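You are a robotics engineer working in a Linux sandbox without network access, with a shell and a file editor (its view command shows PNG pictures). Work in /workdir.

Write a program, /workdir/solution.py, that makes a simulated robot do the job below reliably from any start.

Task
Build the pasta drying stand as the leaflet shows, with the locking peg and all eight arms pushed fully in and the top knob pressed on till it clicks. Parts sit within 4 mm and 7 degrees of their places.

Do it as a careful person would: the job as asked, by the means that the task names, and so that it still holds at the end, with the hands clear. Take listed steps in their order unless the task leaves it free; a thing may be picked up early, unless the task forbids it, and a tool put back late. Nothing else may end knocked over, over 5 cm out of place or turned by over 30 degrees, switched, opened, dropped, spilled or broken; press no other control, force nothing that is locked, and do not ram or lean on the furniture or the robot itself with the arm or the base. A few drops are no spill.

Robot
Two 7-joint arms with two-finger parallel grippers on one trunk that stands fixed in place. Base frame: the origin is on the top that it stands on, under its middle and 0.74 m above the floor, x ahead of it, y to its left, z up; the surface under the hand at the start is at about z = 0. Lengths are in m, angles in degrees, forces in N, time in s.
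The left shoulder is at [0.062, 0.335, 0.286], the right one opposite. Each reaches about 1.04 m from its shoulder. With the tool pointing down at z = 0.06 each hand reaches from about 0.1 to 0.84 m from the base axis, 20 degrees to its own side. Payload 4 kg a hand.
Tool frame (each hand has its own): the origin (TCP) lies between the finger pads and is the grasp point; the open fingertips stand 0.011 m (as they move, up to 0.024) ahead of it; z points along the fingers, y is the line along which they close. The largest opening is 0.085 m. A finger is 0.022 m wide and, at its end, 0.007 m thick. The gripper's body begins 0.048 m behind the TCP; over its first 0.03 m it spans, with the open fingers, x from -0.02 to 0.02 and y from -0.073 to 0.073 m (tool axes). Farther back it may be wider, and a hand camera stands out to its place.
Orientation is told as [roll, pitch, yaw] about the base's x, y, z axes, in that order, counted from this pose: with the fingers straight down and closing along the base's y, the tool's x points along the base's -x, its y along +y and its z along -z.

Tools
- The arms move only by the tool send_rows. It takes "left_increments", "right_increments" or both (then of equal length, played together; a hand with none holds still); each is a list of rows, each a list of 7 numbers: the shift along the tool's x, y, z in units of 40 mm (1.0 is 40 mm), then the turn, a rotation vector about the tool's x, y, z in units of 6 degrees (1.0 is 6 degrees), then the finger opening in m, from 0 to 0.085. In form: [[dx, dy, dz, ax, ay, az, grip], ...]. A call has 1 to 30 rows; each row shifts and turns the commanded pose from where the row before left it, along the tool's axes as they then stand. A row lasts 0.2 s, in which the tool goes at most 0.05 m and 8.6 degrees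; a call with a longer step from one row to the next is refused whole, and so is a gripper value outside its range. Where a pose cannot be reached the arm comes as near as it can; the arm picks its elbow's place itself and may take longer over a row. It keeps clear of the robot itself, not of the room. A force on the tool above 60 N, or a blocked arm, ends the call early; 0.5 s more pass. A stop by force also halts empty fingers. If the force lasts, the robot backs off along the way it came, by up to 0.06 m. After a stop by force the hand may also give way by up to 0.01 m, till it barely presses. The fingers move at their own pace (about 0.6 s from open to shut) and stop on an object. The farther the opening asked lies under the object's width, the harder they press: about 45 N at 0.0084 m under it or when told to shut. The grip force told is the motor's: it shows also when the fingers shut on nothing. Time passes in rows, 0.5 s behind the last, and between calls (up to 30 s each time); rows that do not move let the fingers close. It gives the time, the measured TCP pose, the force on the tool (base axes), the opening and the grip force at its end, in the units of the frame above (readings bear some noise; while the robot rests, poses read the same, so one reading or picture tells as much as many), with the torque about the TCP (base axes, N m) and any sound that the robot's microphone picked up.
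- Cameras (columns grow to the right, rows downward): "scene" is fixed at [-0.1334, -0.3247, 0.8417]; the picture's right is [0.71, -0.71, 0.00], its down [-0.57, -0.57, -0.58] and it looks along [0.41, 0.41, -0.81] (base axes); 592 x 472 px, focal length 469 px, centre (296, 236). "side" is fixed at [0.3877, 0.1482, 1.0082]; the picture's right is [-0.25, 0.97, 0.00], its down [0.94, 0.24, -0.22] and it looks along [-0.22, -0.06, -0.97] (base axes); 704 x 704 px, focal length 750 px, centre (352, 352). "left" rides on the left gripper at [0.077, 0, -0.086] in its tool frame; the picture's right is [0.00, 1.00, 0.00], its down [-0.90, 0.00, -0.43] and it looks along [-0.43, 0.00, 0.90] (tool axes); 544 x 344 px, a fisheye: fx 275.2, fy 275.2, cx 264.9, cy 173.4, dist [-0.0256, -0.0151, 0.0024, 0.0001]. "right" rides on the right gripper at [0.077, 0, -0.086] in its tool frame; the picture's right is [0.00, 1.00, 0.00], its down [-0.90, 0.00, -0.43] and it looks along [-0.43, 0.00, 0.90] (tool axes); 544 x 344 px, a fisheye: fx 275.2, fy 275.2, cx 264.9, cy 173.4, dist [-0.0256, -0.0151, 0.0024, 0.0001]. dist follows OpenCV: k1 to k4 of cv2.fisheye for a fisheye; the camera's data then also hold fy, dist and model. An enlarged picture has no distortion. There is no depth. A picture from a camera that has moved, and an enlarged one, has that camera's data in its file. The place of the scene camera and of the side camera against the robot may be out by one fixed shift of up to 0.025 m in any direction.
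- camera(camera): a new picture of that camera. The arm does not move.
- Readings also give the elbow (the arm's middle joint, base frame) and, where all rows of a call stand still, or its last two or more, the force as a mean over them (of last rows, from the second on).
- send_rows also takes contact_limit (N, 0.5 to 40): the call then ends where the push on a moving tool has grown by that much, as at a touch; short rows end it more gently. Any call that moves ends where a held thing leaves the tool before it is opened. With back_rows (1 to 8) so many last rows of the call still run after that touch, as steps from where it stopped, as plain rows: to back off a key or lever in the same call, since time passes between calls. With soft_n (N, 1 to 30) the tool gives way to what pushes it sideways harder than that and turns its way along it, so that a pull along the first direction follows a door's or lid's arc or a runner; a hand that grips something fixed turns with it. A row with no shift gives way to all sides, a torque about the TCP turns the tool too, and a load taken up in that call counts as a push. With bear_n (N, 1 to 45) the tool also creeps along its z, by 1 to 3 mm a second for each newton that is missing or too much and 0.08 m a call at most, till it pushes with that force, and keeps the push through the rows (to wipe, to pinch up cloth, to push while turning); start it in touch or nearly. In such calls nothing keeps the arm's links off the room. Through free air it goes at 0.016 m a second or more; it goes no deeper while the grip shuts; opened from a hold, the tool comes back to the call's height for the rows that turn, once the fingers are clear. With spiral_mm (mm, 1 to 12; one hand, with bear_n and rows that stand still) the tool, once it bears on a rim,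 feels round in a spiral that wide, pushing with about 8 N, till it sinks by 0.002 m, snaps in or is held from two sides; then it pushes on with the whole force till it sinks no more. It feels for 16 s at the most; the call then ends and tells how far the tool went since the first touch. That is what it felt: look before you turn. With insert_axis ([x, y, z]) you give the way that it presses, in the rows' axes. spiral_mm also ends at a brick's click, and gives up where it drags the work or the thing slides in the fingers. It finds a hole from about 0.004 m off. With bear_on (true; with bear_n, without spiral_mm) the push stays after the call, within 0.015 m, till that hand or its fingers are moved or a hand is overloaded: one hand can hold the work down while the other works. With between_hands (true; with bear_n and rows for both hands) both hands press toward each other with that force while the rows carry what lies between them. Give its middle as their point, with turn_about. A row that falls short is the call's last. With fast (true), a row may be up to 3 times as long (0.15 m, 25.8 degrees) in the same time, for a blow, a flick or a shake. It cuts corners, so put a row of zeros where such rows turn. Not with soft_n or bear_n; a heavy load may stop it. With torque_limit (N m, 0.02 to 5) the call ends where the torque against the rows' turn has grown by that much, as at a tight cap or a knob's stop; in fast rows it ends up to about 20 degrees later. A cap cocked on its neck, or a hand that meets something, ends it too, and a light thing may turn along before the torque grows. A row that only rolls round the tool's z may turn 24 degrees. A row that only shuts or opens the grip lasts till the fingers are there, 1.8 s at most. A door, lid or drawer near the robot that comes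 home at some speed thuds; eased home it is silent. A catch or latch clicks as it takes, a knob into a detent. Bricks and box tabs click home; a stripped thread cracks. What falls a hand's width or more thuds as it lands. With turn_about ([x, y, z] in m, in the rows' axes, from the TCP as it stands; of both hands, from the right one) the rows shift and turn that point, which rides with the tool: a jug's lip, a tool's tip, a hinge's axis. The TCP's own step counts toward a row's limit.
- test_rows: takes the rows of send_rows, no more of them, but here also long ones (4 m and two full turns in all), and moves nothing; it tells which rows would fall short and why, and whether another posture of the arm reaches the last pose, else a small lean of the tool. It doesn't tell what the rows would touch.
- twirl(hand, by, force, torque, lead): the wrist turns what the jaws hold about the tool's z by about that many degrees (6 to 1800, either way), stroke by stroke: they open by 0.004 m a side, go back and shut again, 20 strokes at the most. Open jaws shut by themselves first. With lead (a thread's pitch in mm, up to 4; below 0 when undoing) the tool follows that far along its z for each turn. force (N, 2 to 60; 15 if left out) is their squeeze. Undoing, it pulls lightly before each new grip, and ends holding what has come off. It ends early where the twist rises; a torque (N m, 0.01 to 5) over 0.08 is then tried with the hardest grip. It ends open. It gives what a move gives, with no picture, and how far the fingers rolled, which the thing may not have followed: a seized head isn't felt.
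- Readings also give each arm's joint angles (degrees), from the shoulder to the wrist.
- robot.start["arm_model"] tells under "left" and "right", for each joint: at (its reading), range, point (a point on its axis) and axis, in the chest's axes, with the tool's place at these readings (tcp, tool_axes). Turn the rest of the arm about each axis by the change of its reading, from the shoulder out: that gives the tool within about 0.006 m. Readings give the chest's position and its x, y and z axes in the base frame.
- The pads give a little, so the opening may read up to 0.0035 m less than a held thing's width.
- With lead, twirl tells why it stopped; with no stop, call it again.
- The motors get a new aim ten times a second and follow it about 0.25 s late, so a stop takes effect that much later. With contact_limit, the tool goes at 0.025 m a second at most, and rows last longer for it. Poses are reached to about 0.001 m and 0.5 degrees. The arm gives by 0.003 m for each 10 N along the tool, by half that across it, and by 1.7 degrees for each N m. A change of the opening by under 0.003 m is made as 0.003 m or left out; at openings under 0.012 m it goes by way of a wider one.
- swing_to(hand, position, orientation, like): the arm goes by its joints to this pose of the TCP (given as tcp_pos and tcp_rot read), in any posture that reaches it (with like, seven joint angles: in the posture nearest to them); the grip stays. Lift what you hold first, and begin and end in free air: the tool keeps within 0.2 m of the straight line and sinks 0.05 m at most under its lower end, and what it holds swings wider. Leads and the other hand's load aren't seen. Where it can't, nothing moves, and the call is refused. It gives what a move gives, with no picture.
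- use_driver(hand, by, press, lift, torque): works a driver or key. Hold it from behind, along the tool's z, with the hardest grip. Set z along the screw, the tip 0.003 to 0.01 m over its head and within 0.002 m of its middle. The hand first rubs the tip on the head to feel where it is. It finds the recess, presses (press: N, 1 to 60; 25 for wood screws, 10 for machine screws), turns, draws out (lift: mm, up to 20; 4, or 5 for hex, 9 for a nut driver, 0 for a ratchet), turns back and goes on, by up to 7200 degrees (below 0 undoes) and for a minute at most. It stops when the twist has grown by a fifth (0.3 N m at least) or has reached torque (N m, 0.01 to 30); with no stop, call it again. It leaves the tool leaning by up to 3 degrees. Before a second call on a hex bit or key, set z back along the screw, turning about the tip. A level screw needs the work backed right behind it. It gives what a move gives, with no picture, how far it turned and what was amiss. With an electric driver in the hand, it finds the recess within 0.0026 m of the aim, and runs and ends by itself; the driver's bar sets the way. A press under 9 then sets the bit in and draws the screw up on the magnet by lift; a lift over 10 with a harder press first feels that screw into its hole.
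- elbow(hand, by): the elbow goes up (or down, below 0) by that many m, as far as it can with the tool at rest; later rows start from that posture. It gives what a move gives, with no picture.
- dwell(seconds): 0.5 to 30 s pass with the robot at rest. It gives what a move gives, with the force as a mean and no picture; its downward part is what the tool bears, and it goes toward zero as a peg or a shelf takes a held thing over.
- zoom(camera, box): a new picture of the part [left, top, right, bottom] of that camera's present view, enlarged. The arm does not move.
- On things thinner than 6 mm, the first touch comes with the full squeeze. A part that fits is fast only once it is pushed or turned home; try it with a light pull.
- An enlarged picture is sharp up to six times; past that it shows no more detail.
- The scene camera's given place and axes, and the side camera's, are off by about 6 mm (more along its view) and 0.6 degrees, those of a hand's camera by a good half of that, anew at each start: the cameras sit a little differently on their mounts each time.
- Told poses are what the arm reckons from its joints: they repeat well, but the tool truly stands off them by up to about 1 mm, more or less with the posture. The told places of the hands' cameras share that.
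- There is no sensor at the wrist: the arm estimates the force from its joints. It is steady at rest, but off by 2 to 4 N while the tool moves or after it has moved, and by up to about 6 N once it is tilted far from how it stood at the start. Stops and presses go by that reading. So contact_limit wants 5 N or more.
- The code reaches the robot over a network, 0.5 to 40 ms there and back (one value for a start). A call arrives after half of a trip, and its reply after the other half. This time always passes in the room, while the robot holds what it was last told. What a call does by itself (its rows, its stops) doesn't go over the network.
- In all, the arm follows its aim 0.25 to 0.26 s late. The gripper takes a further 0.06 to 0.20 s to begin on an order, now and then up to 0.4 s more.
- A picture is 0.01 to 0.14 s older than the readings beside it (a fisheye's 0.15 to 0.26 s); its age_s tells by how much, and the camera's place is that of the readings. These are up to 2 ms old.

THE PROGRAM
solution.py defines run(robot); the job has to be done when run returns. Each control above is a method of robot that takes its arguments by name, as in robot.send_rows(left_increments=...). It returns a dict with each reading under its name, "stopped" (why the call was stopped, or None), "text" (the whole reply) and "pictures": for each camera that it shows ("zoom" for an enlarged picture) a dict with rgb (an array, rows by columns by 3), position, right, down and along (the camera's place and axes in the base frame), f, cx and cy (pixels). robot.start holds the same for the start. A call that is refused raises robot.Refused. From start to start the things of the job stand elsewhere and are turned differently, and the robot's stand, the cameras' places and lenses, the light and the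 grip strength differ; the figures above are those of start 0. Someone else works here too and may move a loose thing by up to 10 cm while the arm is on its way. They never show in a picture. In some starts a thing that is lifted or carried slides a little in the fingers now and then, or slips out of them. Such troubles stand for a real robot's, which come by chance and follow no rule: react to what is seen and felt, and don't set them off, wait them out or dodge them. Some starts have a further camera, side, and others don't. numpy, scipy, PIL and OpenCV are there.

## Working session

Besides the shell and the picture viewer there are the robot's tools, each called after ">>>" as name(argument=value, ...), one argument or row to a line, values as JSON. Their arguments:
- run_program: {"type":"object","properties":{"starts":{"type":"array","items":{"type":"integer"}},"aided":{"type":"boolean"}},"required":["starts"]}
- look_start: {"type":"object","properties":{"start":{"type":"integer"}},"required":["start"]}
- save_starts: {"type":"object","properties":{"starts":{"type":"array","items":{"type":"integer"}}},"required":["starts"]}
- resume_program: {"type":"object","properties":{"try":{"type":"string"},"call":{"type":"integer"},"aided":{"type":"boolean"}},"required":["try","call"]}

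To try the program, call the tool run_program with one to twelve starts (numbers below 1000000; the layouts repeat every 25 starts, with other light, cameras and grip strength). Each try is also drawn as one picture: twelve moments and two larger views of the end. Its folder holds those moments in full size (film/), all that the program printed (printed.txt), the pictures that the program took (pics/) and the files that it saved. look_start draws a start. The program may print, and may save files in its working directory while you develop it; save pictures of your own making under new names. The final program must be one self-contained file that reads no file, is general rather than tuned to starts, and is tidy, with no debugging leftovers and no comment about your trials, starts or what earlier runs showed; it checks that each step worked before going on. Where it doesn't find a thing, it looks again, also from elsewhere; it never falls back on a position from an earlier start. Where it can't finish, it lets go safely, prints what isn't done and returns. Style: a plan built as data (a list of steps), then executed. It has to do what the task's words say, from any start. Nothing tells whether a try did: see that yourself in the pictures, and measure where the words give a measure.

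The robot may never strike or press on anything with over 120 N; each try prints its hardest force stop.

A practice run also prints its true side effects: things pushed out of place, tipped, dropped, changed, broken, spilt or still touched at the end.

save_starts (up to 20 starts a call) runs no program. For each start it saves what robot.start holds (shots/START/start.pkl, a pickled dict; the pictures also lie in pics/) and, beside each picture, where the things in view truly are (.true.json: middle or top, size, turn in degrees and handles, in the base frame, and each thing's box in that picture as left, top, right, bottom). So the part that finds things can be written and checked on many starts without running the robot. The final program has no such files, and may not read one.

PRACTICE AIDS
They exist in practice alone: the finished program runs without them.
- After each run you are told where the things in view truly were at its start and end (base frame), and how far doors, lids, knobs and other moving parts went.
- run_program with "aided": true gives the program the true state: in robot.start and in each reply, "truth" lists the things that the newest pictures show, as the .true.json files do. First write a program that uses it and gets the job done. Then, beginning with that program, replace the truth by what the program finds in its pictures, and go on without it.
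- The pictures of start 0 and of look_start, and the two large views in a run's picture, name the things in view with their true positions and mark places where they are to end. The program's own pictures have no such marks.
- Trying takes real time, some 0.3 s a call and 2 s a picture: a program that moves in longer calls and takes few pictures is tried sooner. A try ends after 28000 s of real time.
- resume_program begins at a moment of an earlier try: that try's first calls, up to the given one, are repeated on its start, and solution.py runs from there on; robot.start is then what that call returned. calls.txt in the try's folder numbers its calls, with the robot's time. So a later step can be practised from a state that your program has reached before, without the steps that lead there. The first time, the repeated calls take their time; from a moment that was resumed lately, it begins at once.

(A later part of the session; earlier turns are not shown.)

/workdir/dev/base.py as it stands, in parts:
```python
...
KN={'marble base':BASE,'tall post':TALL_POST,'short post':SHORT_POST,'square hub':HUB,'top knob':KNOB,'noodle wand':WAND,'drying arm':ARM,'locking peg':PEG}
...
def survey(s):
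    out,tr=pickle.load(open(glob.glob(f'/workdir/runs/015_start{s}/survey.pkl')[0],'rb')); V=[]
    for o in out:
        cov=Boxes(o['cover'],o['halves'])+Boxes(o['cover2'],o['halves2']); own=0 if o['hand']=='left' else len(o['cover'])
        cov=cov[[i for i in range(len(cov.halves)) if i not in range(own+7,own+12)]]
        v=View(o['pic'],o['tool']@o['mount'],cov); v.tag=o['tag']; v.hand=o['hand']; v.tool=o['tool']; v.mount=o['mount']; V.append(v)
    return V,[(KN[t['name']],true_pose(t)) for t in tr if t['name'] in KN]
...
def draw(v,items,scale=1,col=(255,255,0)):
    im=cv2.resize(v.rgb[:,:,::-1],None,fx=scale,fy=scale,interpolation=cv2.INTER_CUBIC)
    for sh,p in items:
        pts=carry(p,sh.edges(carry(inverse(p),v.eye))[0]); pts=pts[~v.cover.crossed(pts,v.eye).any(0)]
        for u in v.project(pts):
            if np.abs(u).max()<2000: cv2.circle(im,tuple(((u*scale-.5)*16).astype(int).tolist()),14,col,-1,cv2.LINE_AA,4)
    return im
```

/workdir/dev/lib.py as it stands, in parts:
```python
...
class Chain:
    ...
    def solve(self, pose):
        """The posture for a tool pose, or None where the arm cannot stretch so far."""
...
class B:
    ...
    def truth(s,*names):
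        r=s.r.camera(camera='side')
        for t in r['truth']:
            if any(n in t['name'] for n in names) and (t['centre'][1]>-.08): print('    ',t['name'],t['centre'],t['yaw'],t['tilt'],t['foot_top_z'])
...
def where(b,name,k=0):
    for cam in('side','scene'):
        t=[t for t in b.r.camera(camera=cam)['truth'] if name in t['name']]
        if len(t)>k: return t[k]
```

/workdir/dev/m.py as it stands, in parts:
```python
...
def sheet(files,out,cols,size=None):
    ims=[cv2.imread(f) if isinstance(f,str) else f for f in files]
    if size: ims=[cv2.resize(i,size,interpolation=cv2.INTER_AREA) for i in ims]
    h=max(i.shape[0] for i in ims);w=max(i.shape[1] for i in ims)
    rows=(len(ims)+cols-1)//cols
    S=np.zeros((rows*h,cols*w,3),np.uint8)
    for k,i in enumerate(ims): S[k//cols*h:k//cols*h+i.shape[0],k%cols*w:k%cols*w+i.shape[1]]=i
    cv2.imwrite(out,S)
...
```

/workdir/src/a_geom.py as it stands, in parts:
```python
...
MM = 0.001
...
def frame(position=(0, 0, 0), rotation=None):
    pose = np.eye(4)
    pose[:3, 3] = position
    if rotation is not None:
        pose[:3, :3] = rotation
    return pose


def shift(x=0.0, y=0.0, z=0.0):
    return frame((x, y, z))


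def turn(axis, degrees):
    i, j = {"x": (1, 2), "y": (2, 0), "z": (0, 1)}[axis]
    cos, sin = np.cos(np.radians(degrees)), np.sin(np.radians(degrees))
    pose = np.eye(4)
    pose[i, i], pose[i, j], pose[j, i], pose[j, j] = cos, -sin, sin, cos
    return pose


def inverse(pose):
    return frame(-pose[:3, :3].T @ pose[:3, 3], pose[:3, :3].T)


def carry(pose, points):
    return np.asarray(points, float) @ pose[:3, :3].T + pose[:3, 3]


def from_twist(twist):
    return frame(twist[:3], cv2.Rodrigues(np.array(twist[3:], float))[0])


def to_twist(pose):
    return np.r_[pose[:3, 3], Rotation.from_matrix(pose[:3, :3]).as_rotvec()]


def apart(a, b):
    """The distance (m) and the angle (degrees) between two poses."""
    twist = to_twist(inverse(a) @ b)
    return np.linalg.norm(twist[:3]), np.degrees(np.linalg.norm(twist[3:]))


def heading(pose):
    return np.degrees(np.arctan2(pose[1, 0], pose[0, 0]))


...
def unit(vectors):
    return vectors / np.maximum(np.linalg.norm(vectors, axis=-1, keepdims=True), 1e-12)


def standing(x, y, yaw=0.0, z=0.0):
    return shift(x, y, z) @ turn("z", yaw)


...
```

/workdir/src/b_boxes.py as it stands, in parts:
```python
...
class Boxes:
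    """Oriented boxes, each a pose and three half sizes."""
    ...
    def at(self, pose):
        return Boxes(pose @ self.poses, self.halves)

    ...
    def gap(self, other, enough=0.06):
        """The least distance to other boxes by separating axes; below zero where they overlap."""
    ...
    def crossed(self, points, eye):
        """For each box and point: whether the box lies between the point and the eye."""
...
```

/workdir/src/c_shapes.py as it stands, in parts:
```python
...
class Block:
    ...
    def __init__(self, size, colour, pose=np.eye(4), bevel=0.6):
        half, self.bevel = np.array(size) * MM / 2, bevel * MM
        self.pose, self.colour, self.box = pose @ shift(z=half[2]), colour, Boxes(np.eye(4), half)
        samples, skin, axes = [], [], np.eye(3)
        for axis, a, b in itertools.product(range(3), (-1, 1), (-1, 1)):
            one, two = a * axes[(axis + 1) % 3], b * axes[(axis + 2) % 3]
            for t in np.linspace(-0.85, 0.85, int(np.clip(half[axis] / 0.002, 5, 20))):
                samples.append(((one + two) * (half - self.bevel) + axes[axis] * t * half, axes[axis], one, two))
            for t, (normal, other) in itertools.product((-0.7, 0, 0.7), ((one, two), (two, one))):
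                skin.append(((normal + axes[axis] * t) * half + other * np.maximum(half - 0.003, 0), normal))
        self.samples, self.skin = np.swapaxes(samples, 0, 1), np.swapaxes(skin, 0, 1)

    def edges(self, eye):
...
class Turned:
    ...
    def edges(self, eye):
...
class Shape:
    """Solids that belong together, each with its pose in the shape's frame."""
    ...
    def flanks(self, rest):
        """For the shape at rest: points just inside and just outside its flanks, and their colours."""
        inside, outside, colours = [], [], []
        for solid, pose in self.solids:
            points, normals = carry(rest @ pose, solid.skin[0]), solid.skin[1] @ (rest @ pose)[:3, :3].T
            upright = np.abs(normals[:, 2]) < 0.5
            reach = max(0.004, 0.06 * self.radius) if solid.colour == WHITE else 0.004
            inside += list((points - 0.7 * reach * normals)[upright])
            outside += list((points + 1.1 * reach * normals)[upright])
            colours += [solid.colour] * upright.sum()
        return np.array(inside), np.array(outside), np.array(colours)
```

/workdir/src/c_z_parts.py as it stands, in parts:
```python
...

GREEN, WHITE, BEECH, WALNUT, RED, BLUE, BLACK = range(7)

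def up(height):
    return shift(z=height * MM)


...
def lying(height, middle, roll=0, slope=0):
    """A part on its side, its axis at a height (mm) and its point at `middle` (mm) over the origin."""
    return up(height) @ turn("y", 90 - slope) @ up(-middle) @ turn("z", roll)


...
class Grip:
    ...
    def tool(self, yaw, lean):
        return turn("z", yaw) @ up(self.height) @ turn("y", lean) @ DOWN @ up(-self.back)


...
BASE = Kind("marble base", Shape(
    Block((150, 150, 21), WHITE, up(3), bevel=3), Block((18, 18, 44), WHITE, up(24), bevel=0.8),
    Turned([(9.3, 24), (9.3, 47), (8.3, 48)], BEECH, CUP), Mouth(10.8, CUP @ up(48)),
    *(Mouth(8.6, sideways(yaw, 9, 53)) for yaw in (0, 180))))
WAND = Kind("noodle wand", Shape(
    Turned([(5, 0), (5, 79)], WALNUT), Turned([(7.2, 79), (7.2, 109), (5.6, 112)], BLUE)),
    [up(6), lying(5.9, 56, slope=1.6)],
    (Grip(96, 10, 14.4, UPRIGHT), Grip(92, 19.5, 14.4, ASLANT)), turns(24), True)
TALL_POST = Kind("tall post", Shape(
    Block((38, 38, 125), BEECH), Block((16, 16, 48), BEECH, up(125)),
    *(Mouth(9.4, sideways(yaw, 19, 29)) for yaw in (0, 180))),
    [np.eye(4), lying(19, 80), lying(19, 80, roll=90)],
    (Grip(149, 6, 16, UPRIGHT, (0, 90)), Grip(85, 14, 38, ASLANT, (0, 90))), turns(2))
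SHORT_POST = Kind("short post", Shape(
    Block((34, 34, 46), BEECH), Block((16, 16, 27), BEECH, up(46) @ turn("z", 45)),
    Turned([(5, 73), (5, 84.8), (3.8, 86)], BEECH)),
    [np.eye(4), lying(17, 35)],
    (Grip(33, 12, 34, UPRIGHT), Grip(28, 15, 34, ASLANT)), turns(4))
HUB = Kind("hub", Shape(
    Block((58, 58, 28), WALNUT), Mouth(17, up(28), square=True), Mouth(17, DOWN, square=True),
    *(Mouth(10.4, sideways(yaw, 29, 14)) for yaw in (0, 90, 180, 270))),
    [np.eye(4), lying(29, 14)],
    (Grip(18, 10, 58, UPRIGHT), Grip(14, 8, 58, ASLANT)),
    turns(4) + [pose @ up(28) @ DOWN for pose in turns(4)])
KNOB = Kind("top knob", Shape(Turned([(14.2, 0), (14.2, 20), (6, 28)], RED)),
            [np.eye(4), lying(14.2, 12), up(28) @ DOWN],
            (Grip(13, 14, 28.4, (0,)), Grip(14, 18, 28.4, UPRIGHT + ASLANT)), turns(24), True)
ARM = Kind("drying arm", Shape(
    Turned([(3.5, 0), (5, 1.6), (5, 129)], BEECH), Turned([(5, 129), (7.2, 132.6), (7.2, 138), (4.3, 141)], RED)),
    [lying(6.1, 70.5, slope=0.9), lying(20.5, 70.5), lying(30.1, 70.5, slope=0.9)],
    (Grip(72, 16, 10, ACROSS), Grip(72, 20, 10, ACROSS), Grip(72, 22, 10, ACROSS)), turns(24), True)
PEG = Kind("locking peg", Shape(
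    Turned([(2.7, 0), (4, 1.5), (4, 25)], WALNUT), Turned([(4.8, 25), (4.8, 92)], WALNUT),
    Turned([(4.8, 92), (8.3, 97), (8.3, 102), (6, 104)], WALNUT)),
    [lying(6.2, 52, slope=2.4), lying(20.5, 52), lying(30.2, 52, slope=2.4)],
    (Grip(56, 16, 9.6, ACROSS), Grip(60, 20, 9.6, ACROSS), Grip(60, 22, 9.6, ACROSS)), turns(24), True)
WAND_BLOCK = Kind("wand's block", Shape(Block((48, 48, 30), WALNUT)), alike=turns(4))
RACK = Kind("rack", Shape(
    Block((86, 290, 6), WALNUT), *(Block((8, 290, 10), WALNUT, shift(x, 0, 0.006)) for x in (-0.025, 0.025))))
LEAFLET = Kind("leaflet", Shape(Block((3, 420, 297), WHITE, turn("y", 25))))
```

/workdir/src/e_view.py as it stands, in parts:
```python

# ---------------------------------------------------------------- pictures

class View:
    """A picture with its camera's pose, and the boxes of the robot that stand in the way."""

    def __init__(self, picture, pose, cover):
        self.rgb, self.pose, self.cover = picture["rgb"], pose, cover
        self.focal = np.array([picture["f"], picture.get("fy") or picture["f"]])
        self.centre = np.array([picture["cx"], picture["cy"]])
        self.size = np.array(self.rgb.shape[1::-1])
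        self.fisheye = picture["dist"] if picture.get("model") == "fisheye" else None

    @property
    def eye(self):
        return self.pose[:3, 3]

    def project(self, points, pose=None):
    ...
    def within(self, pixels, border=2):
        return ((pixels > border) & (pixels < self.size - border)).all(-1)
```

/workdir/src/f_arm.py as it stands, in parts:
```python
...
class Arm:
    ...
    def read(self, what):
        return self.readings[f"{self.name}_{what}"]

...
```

```bash
cd /workdir; sed -i 's/^GREEN, WHITE, BEECH, WALNUT, RED, BLUE, BLACK = range(7)/GREEN, WHITE, BEECH, WALNUT, RED, BLUE = range(6)/; s/WHITE, turn("y", 25))))/WHITE, shift(-0.063) @ turn("y", 25))))/' src/c_z_parts.py
cat >> src/e_view.py <<'EOF'

    def sees(self, points, cover=Boxes()):
        return self.within(self.project(points), 5) & ~(self.cover + cover).crossed(points, self.eye).any(0)

    @functools.cached_property
    def tones(self):
        """Per pixel, on a log scale: red over green, blue over green, and brightness."""
        logs = np.log(cv2.GaussianBlur(self.rgb.astype(np.float32), (0, 0), 0.8) + 12)
        return np.dstack([logs[..., 0] - logs[..., 1], logs[..., 2] - logs[..., 1], logs.mean(2)])

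    @functools.cached_property
    def colours(self):
        """Per pixel, how likely each colour is, and a last layer that is zero where the robot is in the way."""
        odds = np.zeros((*self.tones.shape[:2], BLUE + 1), np.float32)
        for colour, *blob in SWATCHES:
            distance = (((self.tones - blob[:3]) / blob[3:]) ** 2).sum(2)
            odds[..., colour] += (1 + distance / 8) ** -5.5 / np.prod(blob[3:])
        free = np.ones(odds.shape[:2], np.float32)
        for corners in self.cover.corners():
            points = ((corners[:, None] + corners) / 2).reshape(-1, 3)
            points = points[unit(points - self.eye) @ self.pose[:3, 2] > 0.25]
            if len(points) > 2:
                cv2.fillConvexPoly(free, cv2.convexHull(self.project(points).astype(np.int32)), 0)
        return np.dstack([odds / (odds.sum(2, keepdims=True) + 0.01), np.ones_like(free)]) * free[..., None]

    def edges_across(self, pixels, normals, reach):
        """The strongest edges along each normal: how far off they lie (pixels) and how sure they are."""
        steps = np.arange(-reach - 2, reach + 3)
        profiles = 0
        for aside in (-3, -1, 1, 3):
            spots = pixels[:, None] + normals[:, None] * steps[:, None] + aside * normals[:, None, ::-1] * (1, -1)
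            profiles += cv2.remap(self.tones, (spots - 0.5).astype(np.float32), None, cv2.INTER_LINEAR,
                                  borderMode=cv2.BORDER_REPLICATE) * (0.25, 0.25, 0.15)
        slopes = np.linalg.norm(profiles[:, 2:] - profiles[:, :-2], axis=2) / 2
        before, here, after = slopes[:, :-2], slopes[:, 1:-1], slopes[:, 2:]
        places = steps[2:-2] + (after - before) / (2 * np.maximum(2 * here - before - after, 1e-9))
        sureness = np.where((here >= before) & (here > after), here ** 2 / (here ** 2 + 0.035 ** 2), 0)
        best = np.argsort(-sureness, axis=1)[:, :4 + reach // 10]
        return np.take_along_axis(np.clip(places, -999, 999), best, 1), np.take_along_axis(sureness, best, 1)


# ---------------------------------------------------------------- finding a shape by its colours

class Survey:
    """Several views laid over each other on level planes above the table."""

    CELL, BORDER = 0.0025, 0.26

    def __init__(self, views, low, high):
        self.views, self.low, self.layers = views, np.array(low), {}
        xs, ys = (np.arange(a - self.BORDER, b + self.BORDER, self.CELL) for a, b in zip(low, high))
        self.grid = np.dstack(np.meshgrid(xs, ys, indexing="ij"))
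        self.size = np.array(self.grid.shape[:2]) - 2 * round(self.BORDER / self.CELL)

    def layer(self, height):
        key = round(height / 0.003)
        if key not in self.layers:
            points = np.dstack([self.grid, np.full(self.grid.shape[:2], key * 0.003)])
            total = 0
            for view in self.views:
                spots = (view.project(points) - 0.5).astype(np.float32)
                total += np.array([cv2.remap(plane, spots, None, cv2.INTER_LINEAR) for plane in cv2.split(view.colours)])
            self.layers[key] = total[:-1] / (total[-1] + 0.4)
        return self.layers[key]

    def scores(self, shape, rest):
        """For each cell: the best colour contrast across the shape's flanks, and the yaw that gives it."""
        inside, outside, colours = shape.flanks(rest)
        best, yaws = np.zeros(self.size, np.float32), np.zeros(self.size)
        reach = np.linalg.norm(inside[:, :2], axis=1).max()
        for yaw in np.arange(0, 360, np.clip(np.degrees(0.004 / reach), 2.5, 15)):
            total = np.zeros(self.size, np.float32)
            for points, add in ((inside, np.add), (outside, np.subtract)):
                cells = np.round((carry(turn("z", yaw), points)[:, :2] + self.BORDER) / self.CELL).astype(int)
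                for (i, j), height, colour in zip(cells, points[:, 2], colours):
                    add(total, self.layer(height)[colour, i:i + self.size[0], j:j + self.size[1]], out=total)
            yaws[total > best] = yaw
            best = np.maximum(best, total)
        return best / len(inside), yaws

    def candidates(self, shape, rests, taken, count=4):
        """The likeliest poses, with their scores, that do not overlap the boxes taken by other things."""
        found = []
        for rest in rests:
            scores, yaws = self.scores(shape, rest)
            for i, j in np.argwhere((scores > 0.08) & (scores == cv2.dilate(scores, np.ones((7, 7))))):
                found.append((scores[i, j], standing(*self.low + self.CELL * np.array([i, j]), yaws[i, j]) @ rest))
        found.sort(key=lambda entry: -entry[0])
        free = (entry for entry in found if shape.boxes.at(entry[1]).gap(taken) > -0.005)
        return list(itertools.islice(free, count))


# ---------------------------------------------------------------- measuring a pose by edges

def adjoint(pose):
    """Turns a twist in the pose's frame into the same motion in the outer frame."""
    rotation = pose[:3, :3]
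    return np.block([[rotation, np.cross(pose[:3, 3], rotation.T).T], [np.zeros((3, 3)), rotation]])


def spread(millimetres, degrees, pose=np.eye(4), about=None):
    """A covariance of the pose's twist, from deviations along and round the axes of the frame `about`."""
    factor = np.diag(np.r_[np.ones(3) * millimetres * MM, np.radians(np.ones(3) * degrees)])
    if about is not None:
        factor = adjoint(inverse(pose) @ about) @ factor
    return factor @ factor.T


@dataclass
class Match:
    """A twist from the guessed pose, its covariance, the share of edges that agree, and how many were in view."""

    twist: np.ndarray
    covariance: np.ndarray
    support: float
    count: int


def match(view, shape, pose, prior, cover=Boxes()):
    """Fits the shape's edges to the picture, from many starts drawn round the guessed pose."""
    stiffness = np.linalg.inv(prior)
    twists = np.random.default_rng(0).normal(size=(60, 6)) @ np.linalg.cholesky(prior).T
    twist = twists[0] = np.zeros(6)
    for first in (True, False, False):
        now = pose @ from_twist(twist)
        points, along = shape.edges(carry(inverse(now), view.eye))
        seen = view.sees(carry(now, points), cover)
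        if seen.sum() < 8:
            return Match(np.zeros(6), prior, 0.0, 0)
        points, along = points[seen], along[seen]
        pixels = view.project(carry(now, points))
        rates = np.stack([view.project(carry(now, points + step)) - pixels for step in np.eye(3) * 1e-5], 1) / 1e-5
        normals = unit(np.einsum("ni,nij->nj", along, rates))[:, ::-1] * (1, -1)
        pulls = np.einsum("nij,nj->ni", rates, normals)
        jacobian = np.c_[pulls, np.cross(points, pulls)]
        fine = np.hypot(0.8, 0.15 * MM * np.linalg.norm(pulls, axis=1))
        coarse = np.sqrt(np.einsum("ni,ij,nj->n", jacobian, prior, jacobian)) if first else 3 * fine
        places, sureness = view.edges_across(pixels, normals, int(min(3 * coarse.max() + 4, 150)))
        places += (jacobian @ twist)[:, None]
        for share in np.geomspace(0.4, 0.02, 16):
            width = np.maximum(fine, share * coarse)
            misses = places - (twists @ jacobian.T)[..., None]
            weights = sureness * np.exp(-0.5 * (misses / width[:, None]) ** 2)
            agreement = weights.sum(2)
            targets = (weights * places).sum(2) / (agreement + 1e-9)
            trust = agreement / (agreement + 0.1) / width ** 2 * 0.25
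            information = (jacobian.T * trust[:, None]) @ jacobian + stiffness
            twists = np.linalg.solve(information, ((trust * targets) @ jacobian)[..., None])[..., 0]
        merit = 0.25 * np.log(agreement + 0.1).sum(1) - 0.5 * np.einsum("si,ij,sj->s", twists, stiffness, twists)
        best = merit.argmax()
        twist, twists = twists[best], twists[best][None]
    return Match(twist, np.linalg.inv(information[best]), np.minimum(agreement[best], 1).mean(), len(points))


def jitter(view, pose):
    """What the arm's own small errors add to a measured pose."""
    return spread(0.3, 0.06, pose, view.pose)


def measure(views, shape, pose, prior, cover=Boxes()):
    """The pose after all the views, its covariance, and the share of edges that agreed."""
    supports, counts = [], []
    for view in views:
        wider = prior + jitter(view, pose)
        found = match(view, shape, pose, wider, cover)
        gain = prior @ np.linalg.inv(wider)
        pose, prior = pose @ from_twist(gain @ found.twist), prior - gain @ (wider - found.covariance) @ gain.T
        supports.append(found.support)
        counts.append(found.count)
    return pose, prior, np.dot(supports, counts) / (sum(counts) + 5)
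EOF
python3 - <<'EOF'
s=open('/workdir/src/e_view.py').read()
s=s.replace('''# ---------------------------------------------------------------- pictures
''','''# ---------------------------------------------------------------- pictures

# A colour, the middle of its tones (see View.tones) in one kind of light, and their deviations.
SWATCHES = (
    (GREEN, -0.21, -0.39, 4.3, 0.05, 0.08, 0.45), (GREEN, -0.20, -0.31, 4.8, 0.05, 0.08, 0.25),
    (GREEN, -0.11, -0.20, 5.2, 0.06, 0.07, 0.18),
    (WHITE, 0.04, -0.22, 4.7, 0.07, 0.11, 0.42), (WHITE, 0.03, -0.08, 5.4, 0.05, 0.08, 0.20),
    (BEECH, 0.33, -0.75, 3.9, 0.11, 0.12, 0.35), (BEECH, 0.29, -0.57, 4.6, 0.08, 0.10, 0.31),
    (BEECH, 0.16, -0.38, 5.2, 0.07, 0.09, 0.20),
    (WALNUT, 0.55, -0.30, 3.1, 0.20, 0.16, 0.25), (WALNUT, 0.62, -0.52, 4.0, 0.11, 0.14, 0.46),
    (WALNUT, 0.35, -0.27, 4.8, 0.12, 0.11, 0.32),
    (RED, 1.07, -0.38, 4.3, 0.19, 0.12, 0.47), (RED, 1.46, -0.56, 4.0, 0.15, 0.11, 0.30),
    (BLUE, -0.60, 0.30, 3.9, 0.14, 0.12, 0.44), (BLUE, -0.26, 0.16, 4.6, 0.08, 0.14, 0.51))

''',1)
open('/workdir/src/e_view.py','w').write(s)
s=open('/workdir/src/c_z_parts.py').read()
s+='''
# Things that stand together at first, with their poses in the group.
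WAND_IN_BLOCK = [(WAND_BLOCK, np.eye(4)), (WAND, up(6))]
FULL_RACK = [(RACK, np.eye(4)), (PEG, shift(y=0.128) @ lying(20.5, 52)),
             *((ARM, shift(y=0.096 - 0.032 * k) @ lying(20.5, 70.5)) for k in range(8))]
GROUPS = [[(kind, np.eye(4))] for kind in (BASE, LEAFLET)] + [FULL_RACK, WAND_IN_BLOCK] \\
    + [[(kind, np.eye(4))] for kind in (TALL_POST, KNOB, SHORT_POST, HUB, HUB)]
'''
open('/workdir/src/c_z_parts.py','w').write(s)
EOF
cat > dev/t_search.py <<'EOF'
exec(open('/workdir/dev/base.py').read())
for s in map(int,sys.argv[1:]):
    V,T=survey(s); W=[v for v in V if v.tag=='wide']; t0=time.time(); S=Survey(W,(0,-.55),(.65,.55)); taken=Boxes(); out=[]; items=[]
    for g in GROUPS:
        sh=Shape(members=[(k.shape,p) for k,p in g]); c=S.candidates(sh,[np.eye(4)],taken); p=c[0][1]; taken=taken+sh.boxes.at(p); items.append((sh,p))
        k,q=g[-1]; e=[np.linalg.norm((p@q)[:3,3]-tp[:3,3])*1000 for kk,tp in T if kk is k]
        out.append('%s %.2f/%.2f %s'%(k.name.split()[-1],c[0][0],c[1][0] if len(c)>1 else 0,'%.0f'%min(e) if e else np.round([*p[:2,3],heading(p)],2)))
    print(s,round(time.time()-t0),' | '.join(out))
sheet([draw(v,items) for v in W],'/tmp/a.png',3)
EOF
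(python3 dev/t_search.py 2 3 4 7 > /tmp/o1 &  python3 dev/t_search.py 26 30 31 34 >/tmp/o2; wait); cat /tmp/o1 /tmp/o2
```

```text
2 11 base 0.22/0.15 7 | leaflet 0.27/0.23 [ 0.46 -0.06  0.  ] | arm 0.19/0.15 3 | wand 0.12/0.12 152 | post 0.22/0.12 11 | knob 0.27/0.25 9 | post 0.18/0.17 7 | hub 0.30/0.17 9 | hub 0.13/0.13 145
3 11 base 0.30/0.17 3 | leaflet 0.22/0.21 [ 0.51 -0.05  0.  ] | arm 0.19/0.12 6 | wand 0.17/0.16 3 | post 0.19/0.15 5 | knob 0.45/0.00 3 | post 0.28/0.13 2 | hub 0.36/0.32 3 | hub 0.32/0.10 4
4 11 base 0.25/0.16 7 | leaflet 0.35/0.25 [ 0.48 -0.04 -2.5 ] | arm 0.15/0.13 4 | wand 0.17/0.13 8 | post 0.21/0.14 0 | knob 0.30/0.00 4 | post 0.19/0.15 9 | hub 0.25/0.25 2 | hub 0.25/0.09 8
7 11 base 0.31/0.17 2 | leaflet 0.26/0.21 [0.55 0.02 0.  ] | arm 0.27/0.18 3 | wand 0.16/0.15 314 | post 0.19/0.19 162 | knob 0.47/0.08 1 | post 0.16/0.14 122 | hub 0.37/0.12 2 | hub 0.12/0.11 405
26 12 base 0.35/0.17 1 | leaflet 0.26/0.23 [ 0.55 -0.18  5.  ] | arm 0.30/0.18 1 | wand 0.22/0.16 2 | post 0.25/0.17 1 | knob 0.49/0.00 2 | post 0.28/0.14 3 | hub 0.42/0.38 3 | hub 0.38/0.11 2
30 11 base 0.31/0.19 1 | leaflet 0.29/0.24 [ 0.56 -0.11  5.  ] | arm 0.31/0.19 3 | wand 0.22/0.15 3 | post 0.21/0.14 3 | knob 0.49/0.09 1 | post 0.29/0.09 1 | hub 0.40/0.38 1 | hub 0.38/0.14 3
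31 10 base 0.33/0.19 2 | leaflet 0.25/0.25 [  0.48  -0.15 -12.5 ] | arm 0.22/0.13 4 | wand 0.20/0.17 3 | post 0.22/0.11 4 | knob 0.42/0.00 4 | post 0.30/0.09 2 | hub 0.41/0.31 1 | hub 0.31/0.17 3
34 10 base 0.35/0.18 1 | leaflet 0.25/0.22 [0.54 0.01 7.5 ] | arm 0.24/0.14 3 | wand 0.24/0.16 2 | post 0.27/0.16 2 | knob 0.49/0.00 2 | post 0.28/0.00 2 | hub 0.46/0.44 1 | hub 0.44/0.00 3
```

```bash
cd /workdir; python3 - <<'EOF'
s=open('src/c_shapes.py').read()
s=s.replace('''            for t, (normal, other) in itertools.product((-0.7, 0, 0.7), ((one, two), (two, one))):
                skin.append(((normal + axes[axis] * t) * half + other * np.maximum(half - 0.003, 0), normal))
''','''            for t in np.linspace(-0.7, 0.7, 2 + int(half[axis] / 0.025)):
                skin += [((normal + axes[axis] * t) * half + other * np.maximum(half - 0.003, 0), normal)
                         for normal, other in ((one, two), (two, one)) if np.abs(normal) @ half > 0.002]
''')
s=s.replace('''            upright = np.abs(normals[:, 2]) < 0.5
''','''            upright, normals = np.abs(normals[:, 2]) < 0.92, unit(normals * (1, 1, 0))
''')
s=s.replace("reach = max(0.004, 0.06 * self.radius) if solid.colour == WHITE else 0.004","reach = max(0.004, 0.04 * self.radius) if solid.colour == WHITE else 0.004")
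open('src/c_shapes.py','w').write(s)
s=open('src/e_view.py').read()
a=s.index("    def candidates("); b=s.index("# ---------------------------------------------------------------- measuring a pose")
s=s[:a]+'''    def likeness(self, shape, pose, cover):
        """From 0 to 1: how well each of the shape's colours fills its outline in the views, and ends there."""
        inside, outside, colours = shape.flanks(pose)
        boxes, fills, spills = shape.boxes.at(pose), [], []
        for view in self.views:
            clear = view.sees(outside, cover) & ~boxes.crossed(2 * outside - view.eye, view.eye).any(0)
            others = np.array([shape.solids[k][0].colour for k in shape.owners])[:, None] != colours
            shown = view.sees(inside, cover) & ~(boxes.crossed(inside, view.eye) & others).any(0)
            for points, use, values in ((inside, shown, fills), (outside, clear, spills)):
                columns, rows = view.project(points[use]).astype(int).T
                values += zip(colours[use], view.colours[rows, columns, colours[use]])
        if not fills or not spills:
            return 0.0
        seen, shares = np.array(fills).T
        fill = [shares[seen == colour].sum() / ((seen == colour).sum() + 0.3 * (colours == colour).sum())
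                for colour in set(colours)]
        return np.prod(fill) ** (1 / len(fill)) * (1 - np.array(spills)[:, 1].mean()) ** 2

    def candidates(self, shape, rests, taken):
        """The likeliest poses, with their likeness, that do not overlap the boxes taken by other things."""
        found = []
        for rest in rests:
            scores, yaws = self.scores(shape, rest)
            peaks = np.argwhere((scores > 0.05) & (scores == cv2.dilate(scores, np.ones((7, 7)))))
            poses = (standing(*self.low + self.CELL * peak, yaws[tuple(peak)]) @ rest
                     for peak in peaks[np.argsort(-scores[tuple(peaks.T)])])
            free = (pose for pose in poses if shape.boxes.at(pose).gap(taken) > -0.005)
            found += [(self.likeness(shape, pose, taken), pose) for pose in itertools.islice(free, 25)]
        return sorted(found, key=lambda entry: -entry[0])


'''+s[b:]
open('src/e_view.py','w').write(s)
s=open('dev/t_search.py').read()
s=s.replace("c[1][0] if len(c)>1 else 0","max([x[0] for x in c if apart(x[1],p)[0]>.03]+[0])")
open('dev/t_search.py','w').write(s)
EOF
(python3 dev/t_search.py 2 3 4 7 > /tmp/o1 &  python3 dev/t_search.py 26 30 31 34 >/tmp/o2; wait); cat /tmp/o1 /tmp/o2
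```

```text
2 13 base 0.29/0.22 7 | leaflet 0.31/0.31 [ 0.03  0.5  90.  ] | arm 0.32/0.23 3 | wand 0.31/0.08 11 | post 0.44/0.26 11 | knob 0.33/0.05 9 | post 0.35/0.21 7 | hub 0.34/0.32 12 | hub 0.32/0.23 9
3 13 base 0.48/0.27 3 | leaflet 0.34/0.33 [ 0.5  -0.06  0.  ] | arm 0.25/0.16 6 | wand 0.36/0.11 3 | post 0.41/0.31 5 | knob 0.65/0.00 3 | post 0.46/0.19 2 | hub 0.44/0.42 4 | hub 0.42/0.23 3
4 13 base 0.35/0.27 6 | leaflet 0.35/0.29 [ 0.48 -0.04 -2.5 ] | arm 0.27/0.22 5 | wand 0.37/0.17 10 | post 0.47/0.24 3 | knob 0.47/0.00 4 | post 0.38/0.17 9 | hub 0.34/0.33 5 | hub 0.33/0.19 2
7 13 base 0.43/0.32 2 | leaflet 0.39/0.29 [0.54 0.02 0.  ] | arm 0.39/0.25 1 | wand 0.37/0.07 3 | post 0.45/0.23 1 | knob 0.68/0.00 1 | post 0.42/0.30 5 | hub 0.50/0.48 4 | hub 0.48/0.20 2
26 13 base 0.59/0.33 1 | leaflet 0.40/0.32 [ 0.54 -0.17  5.  ] | arm 0.37/0.25 4 | wand 0.45/0.02 2 | post 0.54/0.28 1 | knob 0.70/0.00 2 | post 0.45/0.19 3 | hub 0.53/0.49 3 | hub 0.49/0.22 4
30 13 base 0.41/0.26 1 | leaflet 0.37/0.31 [ 0.55 -0.11  2.5 ] | arm 0.43/0.27 3 | wand 0.46/0.11 3 | post 0.46/0.25 3 | knob 0.68/0.00 1 | post 0.51/0.22 2 | hub 0.57/0.56 1 | hub 0.56/0.22 3
31 13 base 0.61/0.36 2 | leaflet 0.34/0.34 [ 0.46 -0.15 -7.5 ] | arm 0.26/0.18 1 | wand 0.43/0.15 3 | post 0.49/0.20 4 | knob 0.61/0.00 4 | post 0.65/0.16 4 | hub 0.57/0.45 1 | hub 0.45/0.29 3
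34 13 base 0.65/0.35 1 | leaflet 0.38/0.34 [0.54 0.01 5.  ] | arm 0.31/0.19 3 | wand 0.49/0.05 2 | post 0.61/0.27 2 | knob 0.75/0.00 2 | post 0.64/0.16 2 | hub 0.64/0.58 3 | hub 0.58/0.19 1
```

```bash
cd /workdir; cat > dev/t_cal.py <<'EOF'
exec(open('/workdir/dev/base.py').read())
from scipy.linalg import block_diag
ims=[]
for s in map(int,sys.argv[1:]):
    V,T=survey(s); Z=[v for v in V if v.tag=='marble base']; truth=[p for k,p in T if k is BASE][0]
    pose=truth@shift(.004,-.003)@turn('z',2); mount=Z[0].mount.copy(); P=block_diag(spread((5,5,.1),(.05,.05,3)),spread(3,.5)); sup=[]; t0=time.time()
    for v in Z:
        v.pose=v.tool@mount; G=np.c_[np.eye(6),-adjoint(inverse(pose)@v.pose)]; wider=G@P@G.T+jitter(v,pose)
        f=match(v,BASE.shape,pose,wider); K=P@G.T@np.linalg.inv(wider); d=K@f.twist; P=P-K@(wider-f.covariance)@K.T
        pose=pose@from_twist(d[:6]); mount=mount@from_twist(d[6:]); sup.append(f.support); v.pose=v.tool@mount
        if s in(2,7): ims.append(draw(v,[(BASE.shape,pose)]))
    e=to_twist(inverse(truth)@pose); m=to_twist(inverse(Z[0].mount)@mount)
    print(s,'sup',np.array(sup),'base',np.r_[e[:3]*1e3,np.degrees(e[5])],'mount',np.r_[m[:3]*1e3,np.degrees(m[3:])],'sd',np.sqrt(np.diag(P))[6:]*[1e3,1e3,1e3,57,57,57],round(time.time()-t0,2))
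    o=[]
    for v in V:
        if v.tag in KN and v.tag!='marble base' and v.hand=='left':
            v.pose=v.tool@mount; k=KN[v.tag]; tp=min([p for kk,p in T if kk is k],key=lambda p:np.linalg.norm(v.project(p[:3,3])-272))
            p,C,su=measure([v],k.shape,tp@shift(.003,-.003)@turn('z',4),spread((4,4,.3),(.2,.2,5))); e=to_twist(inverse(tp)@p)
            fs=[measure([v],k2.shape,tp@shift(dx),spread((4,4,.3),(.2,.2,5)))[2] for k2,dx in((k,.025),(SHORT_POST if k is not SHORT_POST else KNOB,0))]
            o.append('%s %.2f(%.2f %.2f) %s'%(k.name.split()[-1],su,*fs,np.r_[e[:2]*1e3,np.degrees(e[5])].round(1)))
            if s==2: ims.append(draw(v,[(k.shape,p)]))
    print('    ',' '.join(o))
sheet(ims[:12],'/tmp/a.png',4,(480,480))
EOF
python3 dev/t_cal.py 2 3 4 7 26 30 31 34
```

```text
2 sup [0.53 0.55 0.7 ] base [-0.96  0.55 -0.   -0.1 ] mount [ 3.02 -1.4  -1.81  0.58  0.35 -0.38] sd [1.55 0.68 0.44 0.08 0.17 0.37] 0.12
     post 0.71(0.23 0.21) [-0.6 -1.9  0.6] hub 0.60(0.29 0.15) [ 0.3 -1.5  0.1] hub 0.70(0.20 0.14) [ 0.7 -1.7  0. ] post 0.67(0.08 0.17) [ 1.3 -1.7  0.4] wand 0.64(0.15 0.22) [ 1.  -1.8  4. ] knob 0.64(0.16 0.19) [-0.1 -1.3  4. ]
3 sup [0.63 0.52 0.7 ] base [ 0.37  1.09 -0.    0.47] mount [ 3.9  -1.77 -0.21 -0.03 -0.09 -0.27] sd [1.57 0.71 0.42 0.09 0.17 0.37] 0.1
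     post 0.74(0.17 0.22) [ 0.3  0.3 -0.7] hub 0.73(0.21 0.09) [0.2 0.2 0.1] hub 0.73(0.19 0.12) [ 0.5 -0.1  0.3] post 0.72(0.11 0.15) [ 0.4 -0.1  0.7] wand 0.66(0.11 0.17) [-0.1 -0.4  4. ] knob 0.67(0.08 0.06) [ 0.1 -0.1  4. ]
4 sup [0.46 0.5  0.7 ] base [-1.07  1.4   0.01  0.53] mount [-2.34  0.17  6.03  0.95  0.04  0.17] sd [1.54 0.65 0.41 0.08 0.17 0.38] 0.11
     post 0.56(0.20 0.30) [-0.7 -1.2  0.7] hub 0.61(0.20 0.23) [-0.6 -1.2  0.4] hub 0.58(0.25 0.13) [ 0.1 -0.2  0.5] post 0.64(0.14 0.18) [-0.6 -1.6  0.9] wand 0.67(0.08 0.22) [-0.1 -2.1  4. ] knob 0.51(0.23 0.18) [-0.4 -0.2  4. ]
7 sup [0.47 0.52 0.71] base [-1.78 -0.13  0.    0.43] mount [-0.66  2.92  3.22  0.02  0.08  0.17] sd [1.54 0.69 0.4  0.09 0.17 0.38] 0.12
     post 0.63(0.18 0.20) [ 0.1 -1.3 -0. ] hub 0.59(0.27 0.14) [-0.1 -1.7 -0.3] hub 0.70(0.24 0.15) [ 0.1 -1.4  0.6] post 0.67(0.13 0.24) [ 0.2 -1.5  0.4] wand 0.75(0.15 0.33) [-0.4 -1.1  4. ] knob 0.70(0.12 0.21) [ 0.2 -1.5  4. ]
26 sup [0.6  0.49 0.7 ] base [-0.11  0.61  0.   -0.23] mount [ 0.58 -1.34  0.3  -0.05 -0.22  0.03] sd [1.55 0.69 0.41 0.09 0.17 0.37] 0.11
     post 0.69(0.20 0.18) [ 0.8 -0.7  0.4] hub 0.71(0.18 0.17) [ 1.  -0.6  0.5] hub 0.73(0.20 0.09) [ 0.1 -0.2  0. ] post 0.60(0.12 0.19) [ 0.6 -0.1  0.8] wand 0.60(0.15 0.23) [0.8 0.5 4. ] knob 0.67(0.10 0.07) [ 0.9 -0.3  4. ]
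30 sup [0.67 0.54 0.4 ] base [ 0.93  1.92 -0.   -0.14] mount [ 2.97 -0.72 -2.3  -0.26 -0.55 -0.56] sd [1.57 0.71 0.46 0.09 0.17 0.37] 0.11
     post 0.71(0.19 0.24) [1.8 0.2 0.6] hub 0.72(0.29 0.15) [1.7 0.1 0.2] hub 0.77(0.26 0.15) [ 1.3 -0.3  0.2] post 0.69(0.18 0.19) [1.4 0.9 0.7] wand 0.69(0.11 0.23) [1.7 0.7 4. ] knob 0.76(0.09 0.07) [0.8 1.2 4. ]
31 sup [0.57 0.46 0.6 ] base [-0.35 -0.09 -0.01 -0.57] mount [ 1.27  0.33 -3.8   0.32 -0.21 -0.06] sd [1.58 0.8  0.42 0.1  0.18 0.39] 0.11
     post 0.67(0.16 0.19) [ 0.4 -1.9  0.1] hub 0.69(0.24 0.16) [ 0.  -0.6 -0.5] hub 0.74(0.25 0.10) [-0.2  0.1 -0.9] post 0.65(0.13 0.18) [ 1.3 -0.7 -0.5] wand 0.64(0.05 0.24) [ 0.7 -0.6  4. ] knob 0.66(0.06 0.05) [-0.2 -0.1  4. ]
34 sup [0.54 0.49 0.67] base [-1.7   0.84  0.   -0.15] mount [-0.68  4.26  2.51  0.4  -0.11  0.03] sd [1.56 0.68 0.43 0.08 0.17 0.38] 0.11
     post 0.70(0.19 0.23) [ 0.3 -2.5  0.9] hub 0.54(0.22 0.13) [ 0.  -1.1  0.2] hub 0.66(0.24 0.14) [-0.7 -1.8  0.4] post 0.58(0.09 0.25) [ 0.5 -2.1 -0.1] wand 0.62(0.07 0.23) [ 0.6 -1.8  4. ] knob 0.63(0.10 0.12) [-0.7 -1.4  4. ]
```

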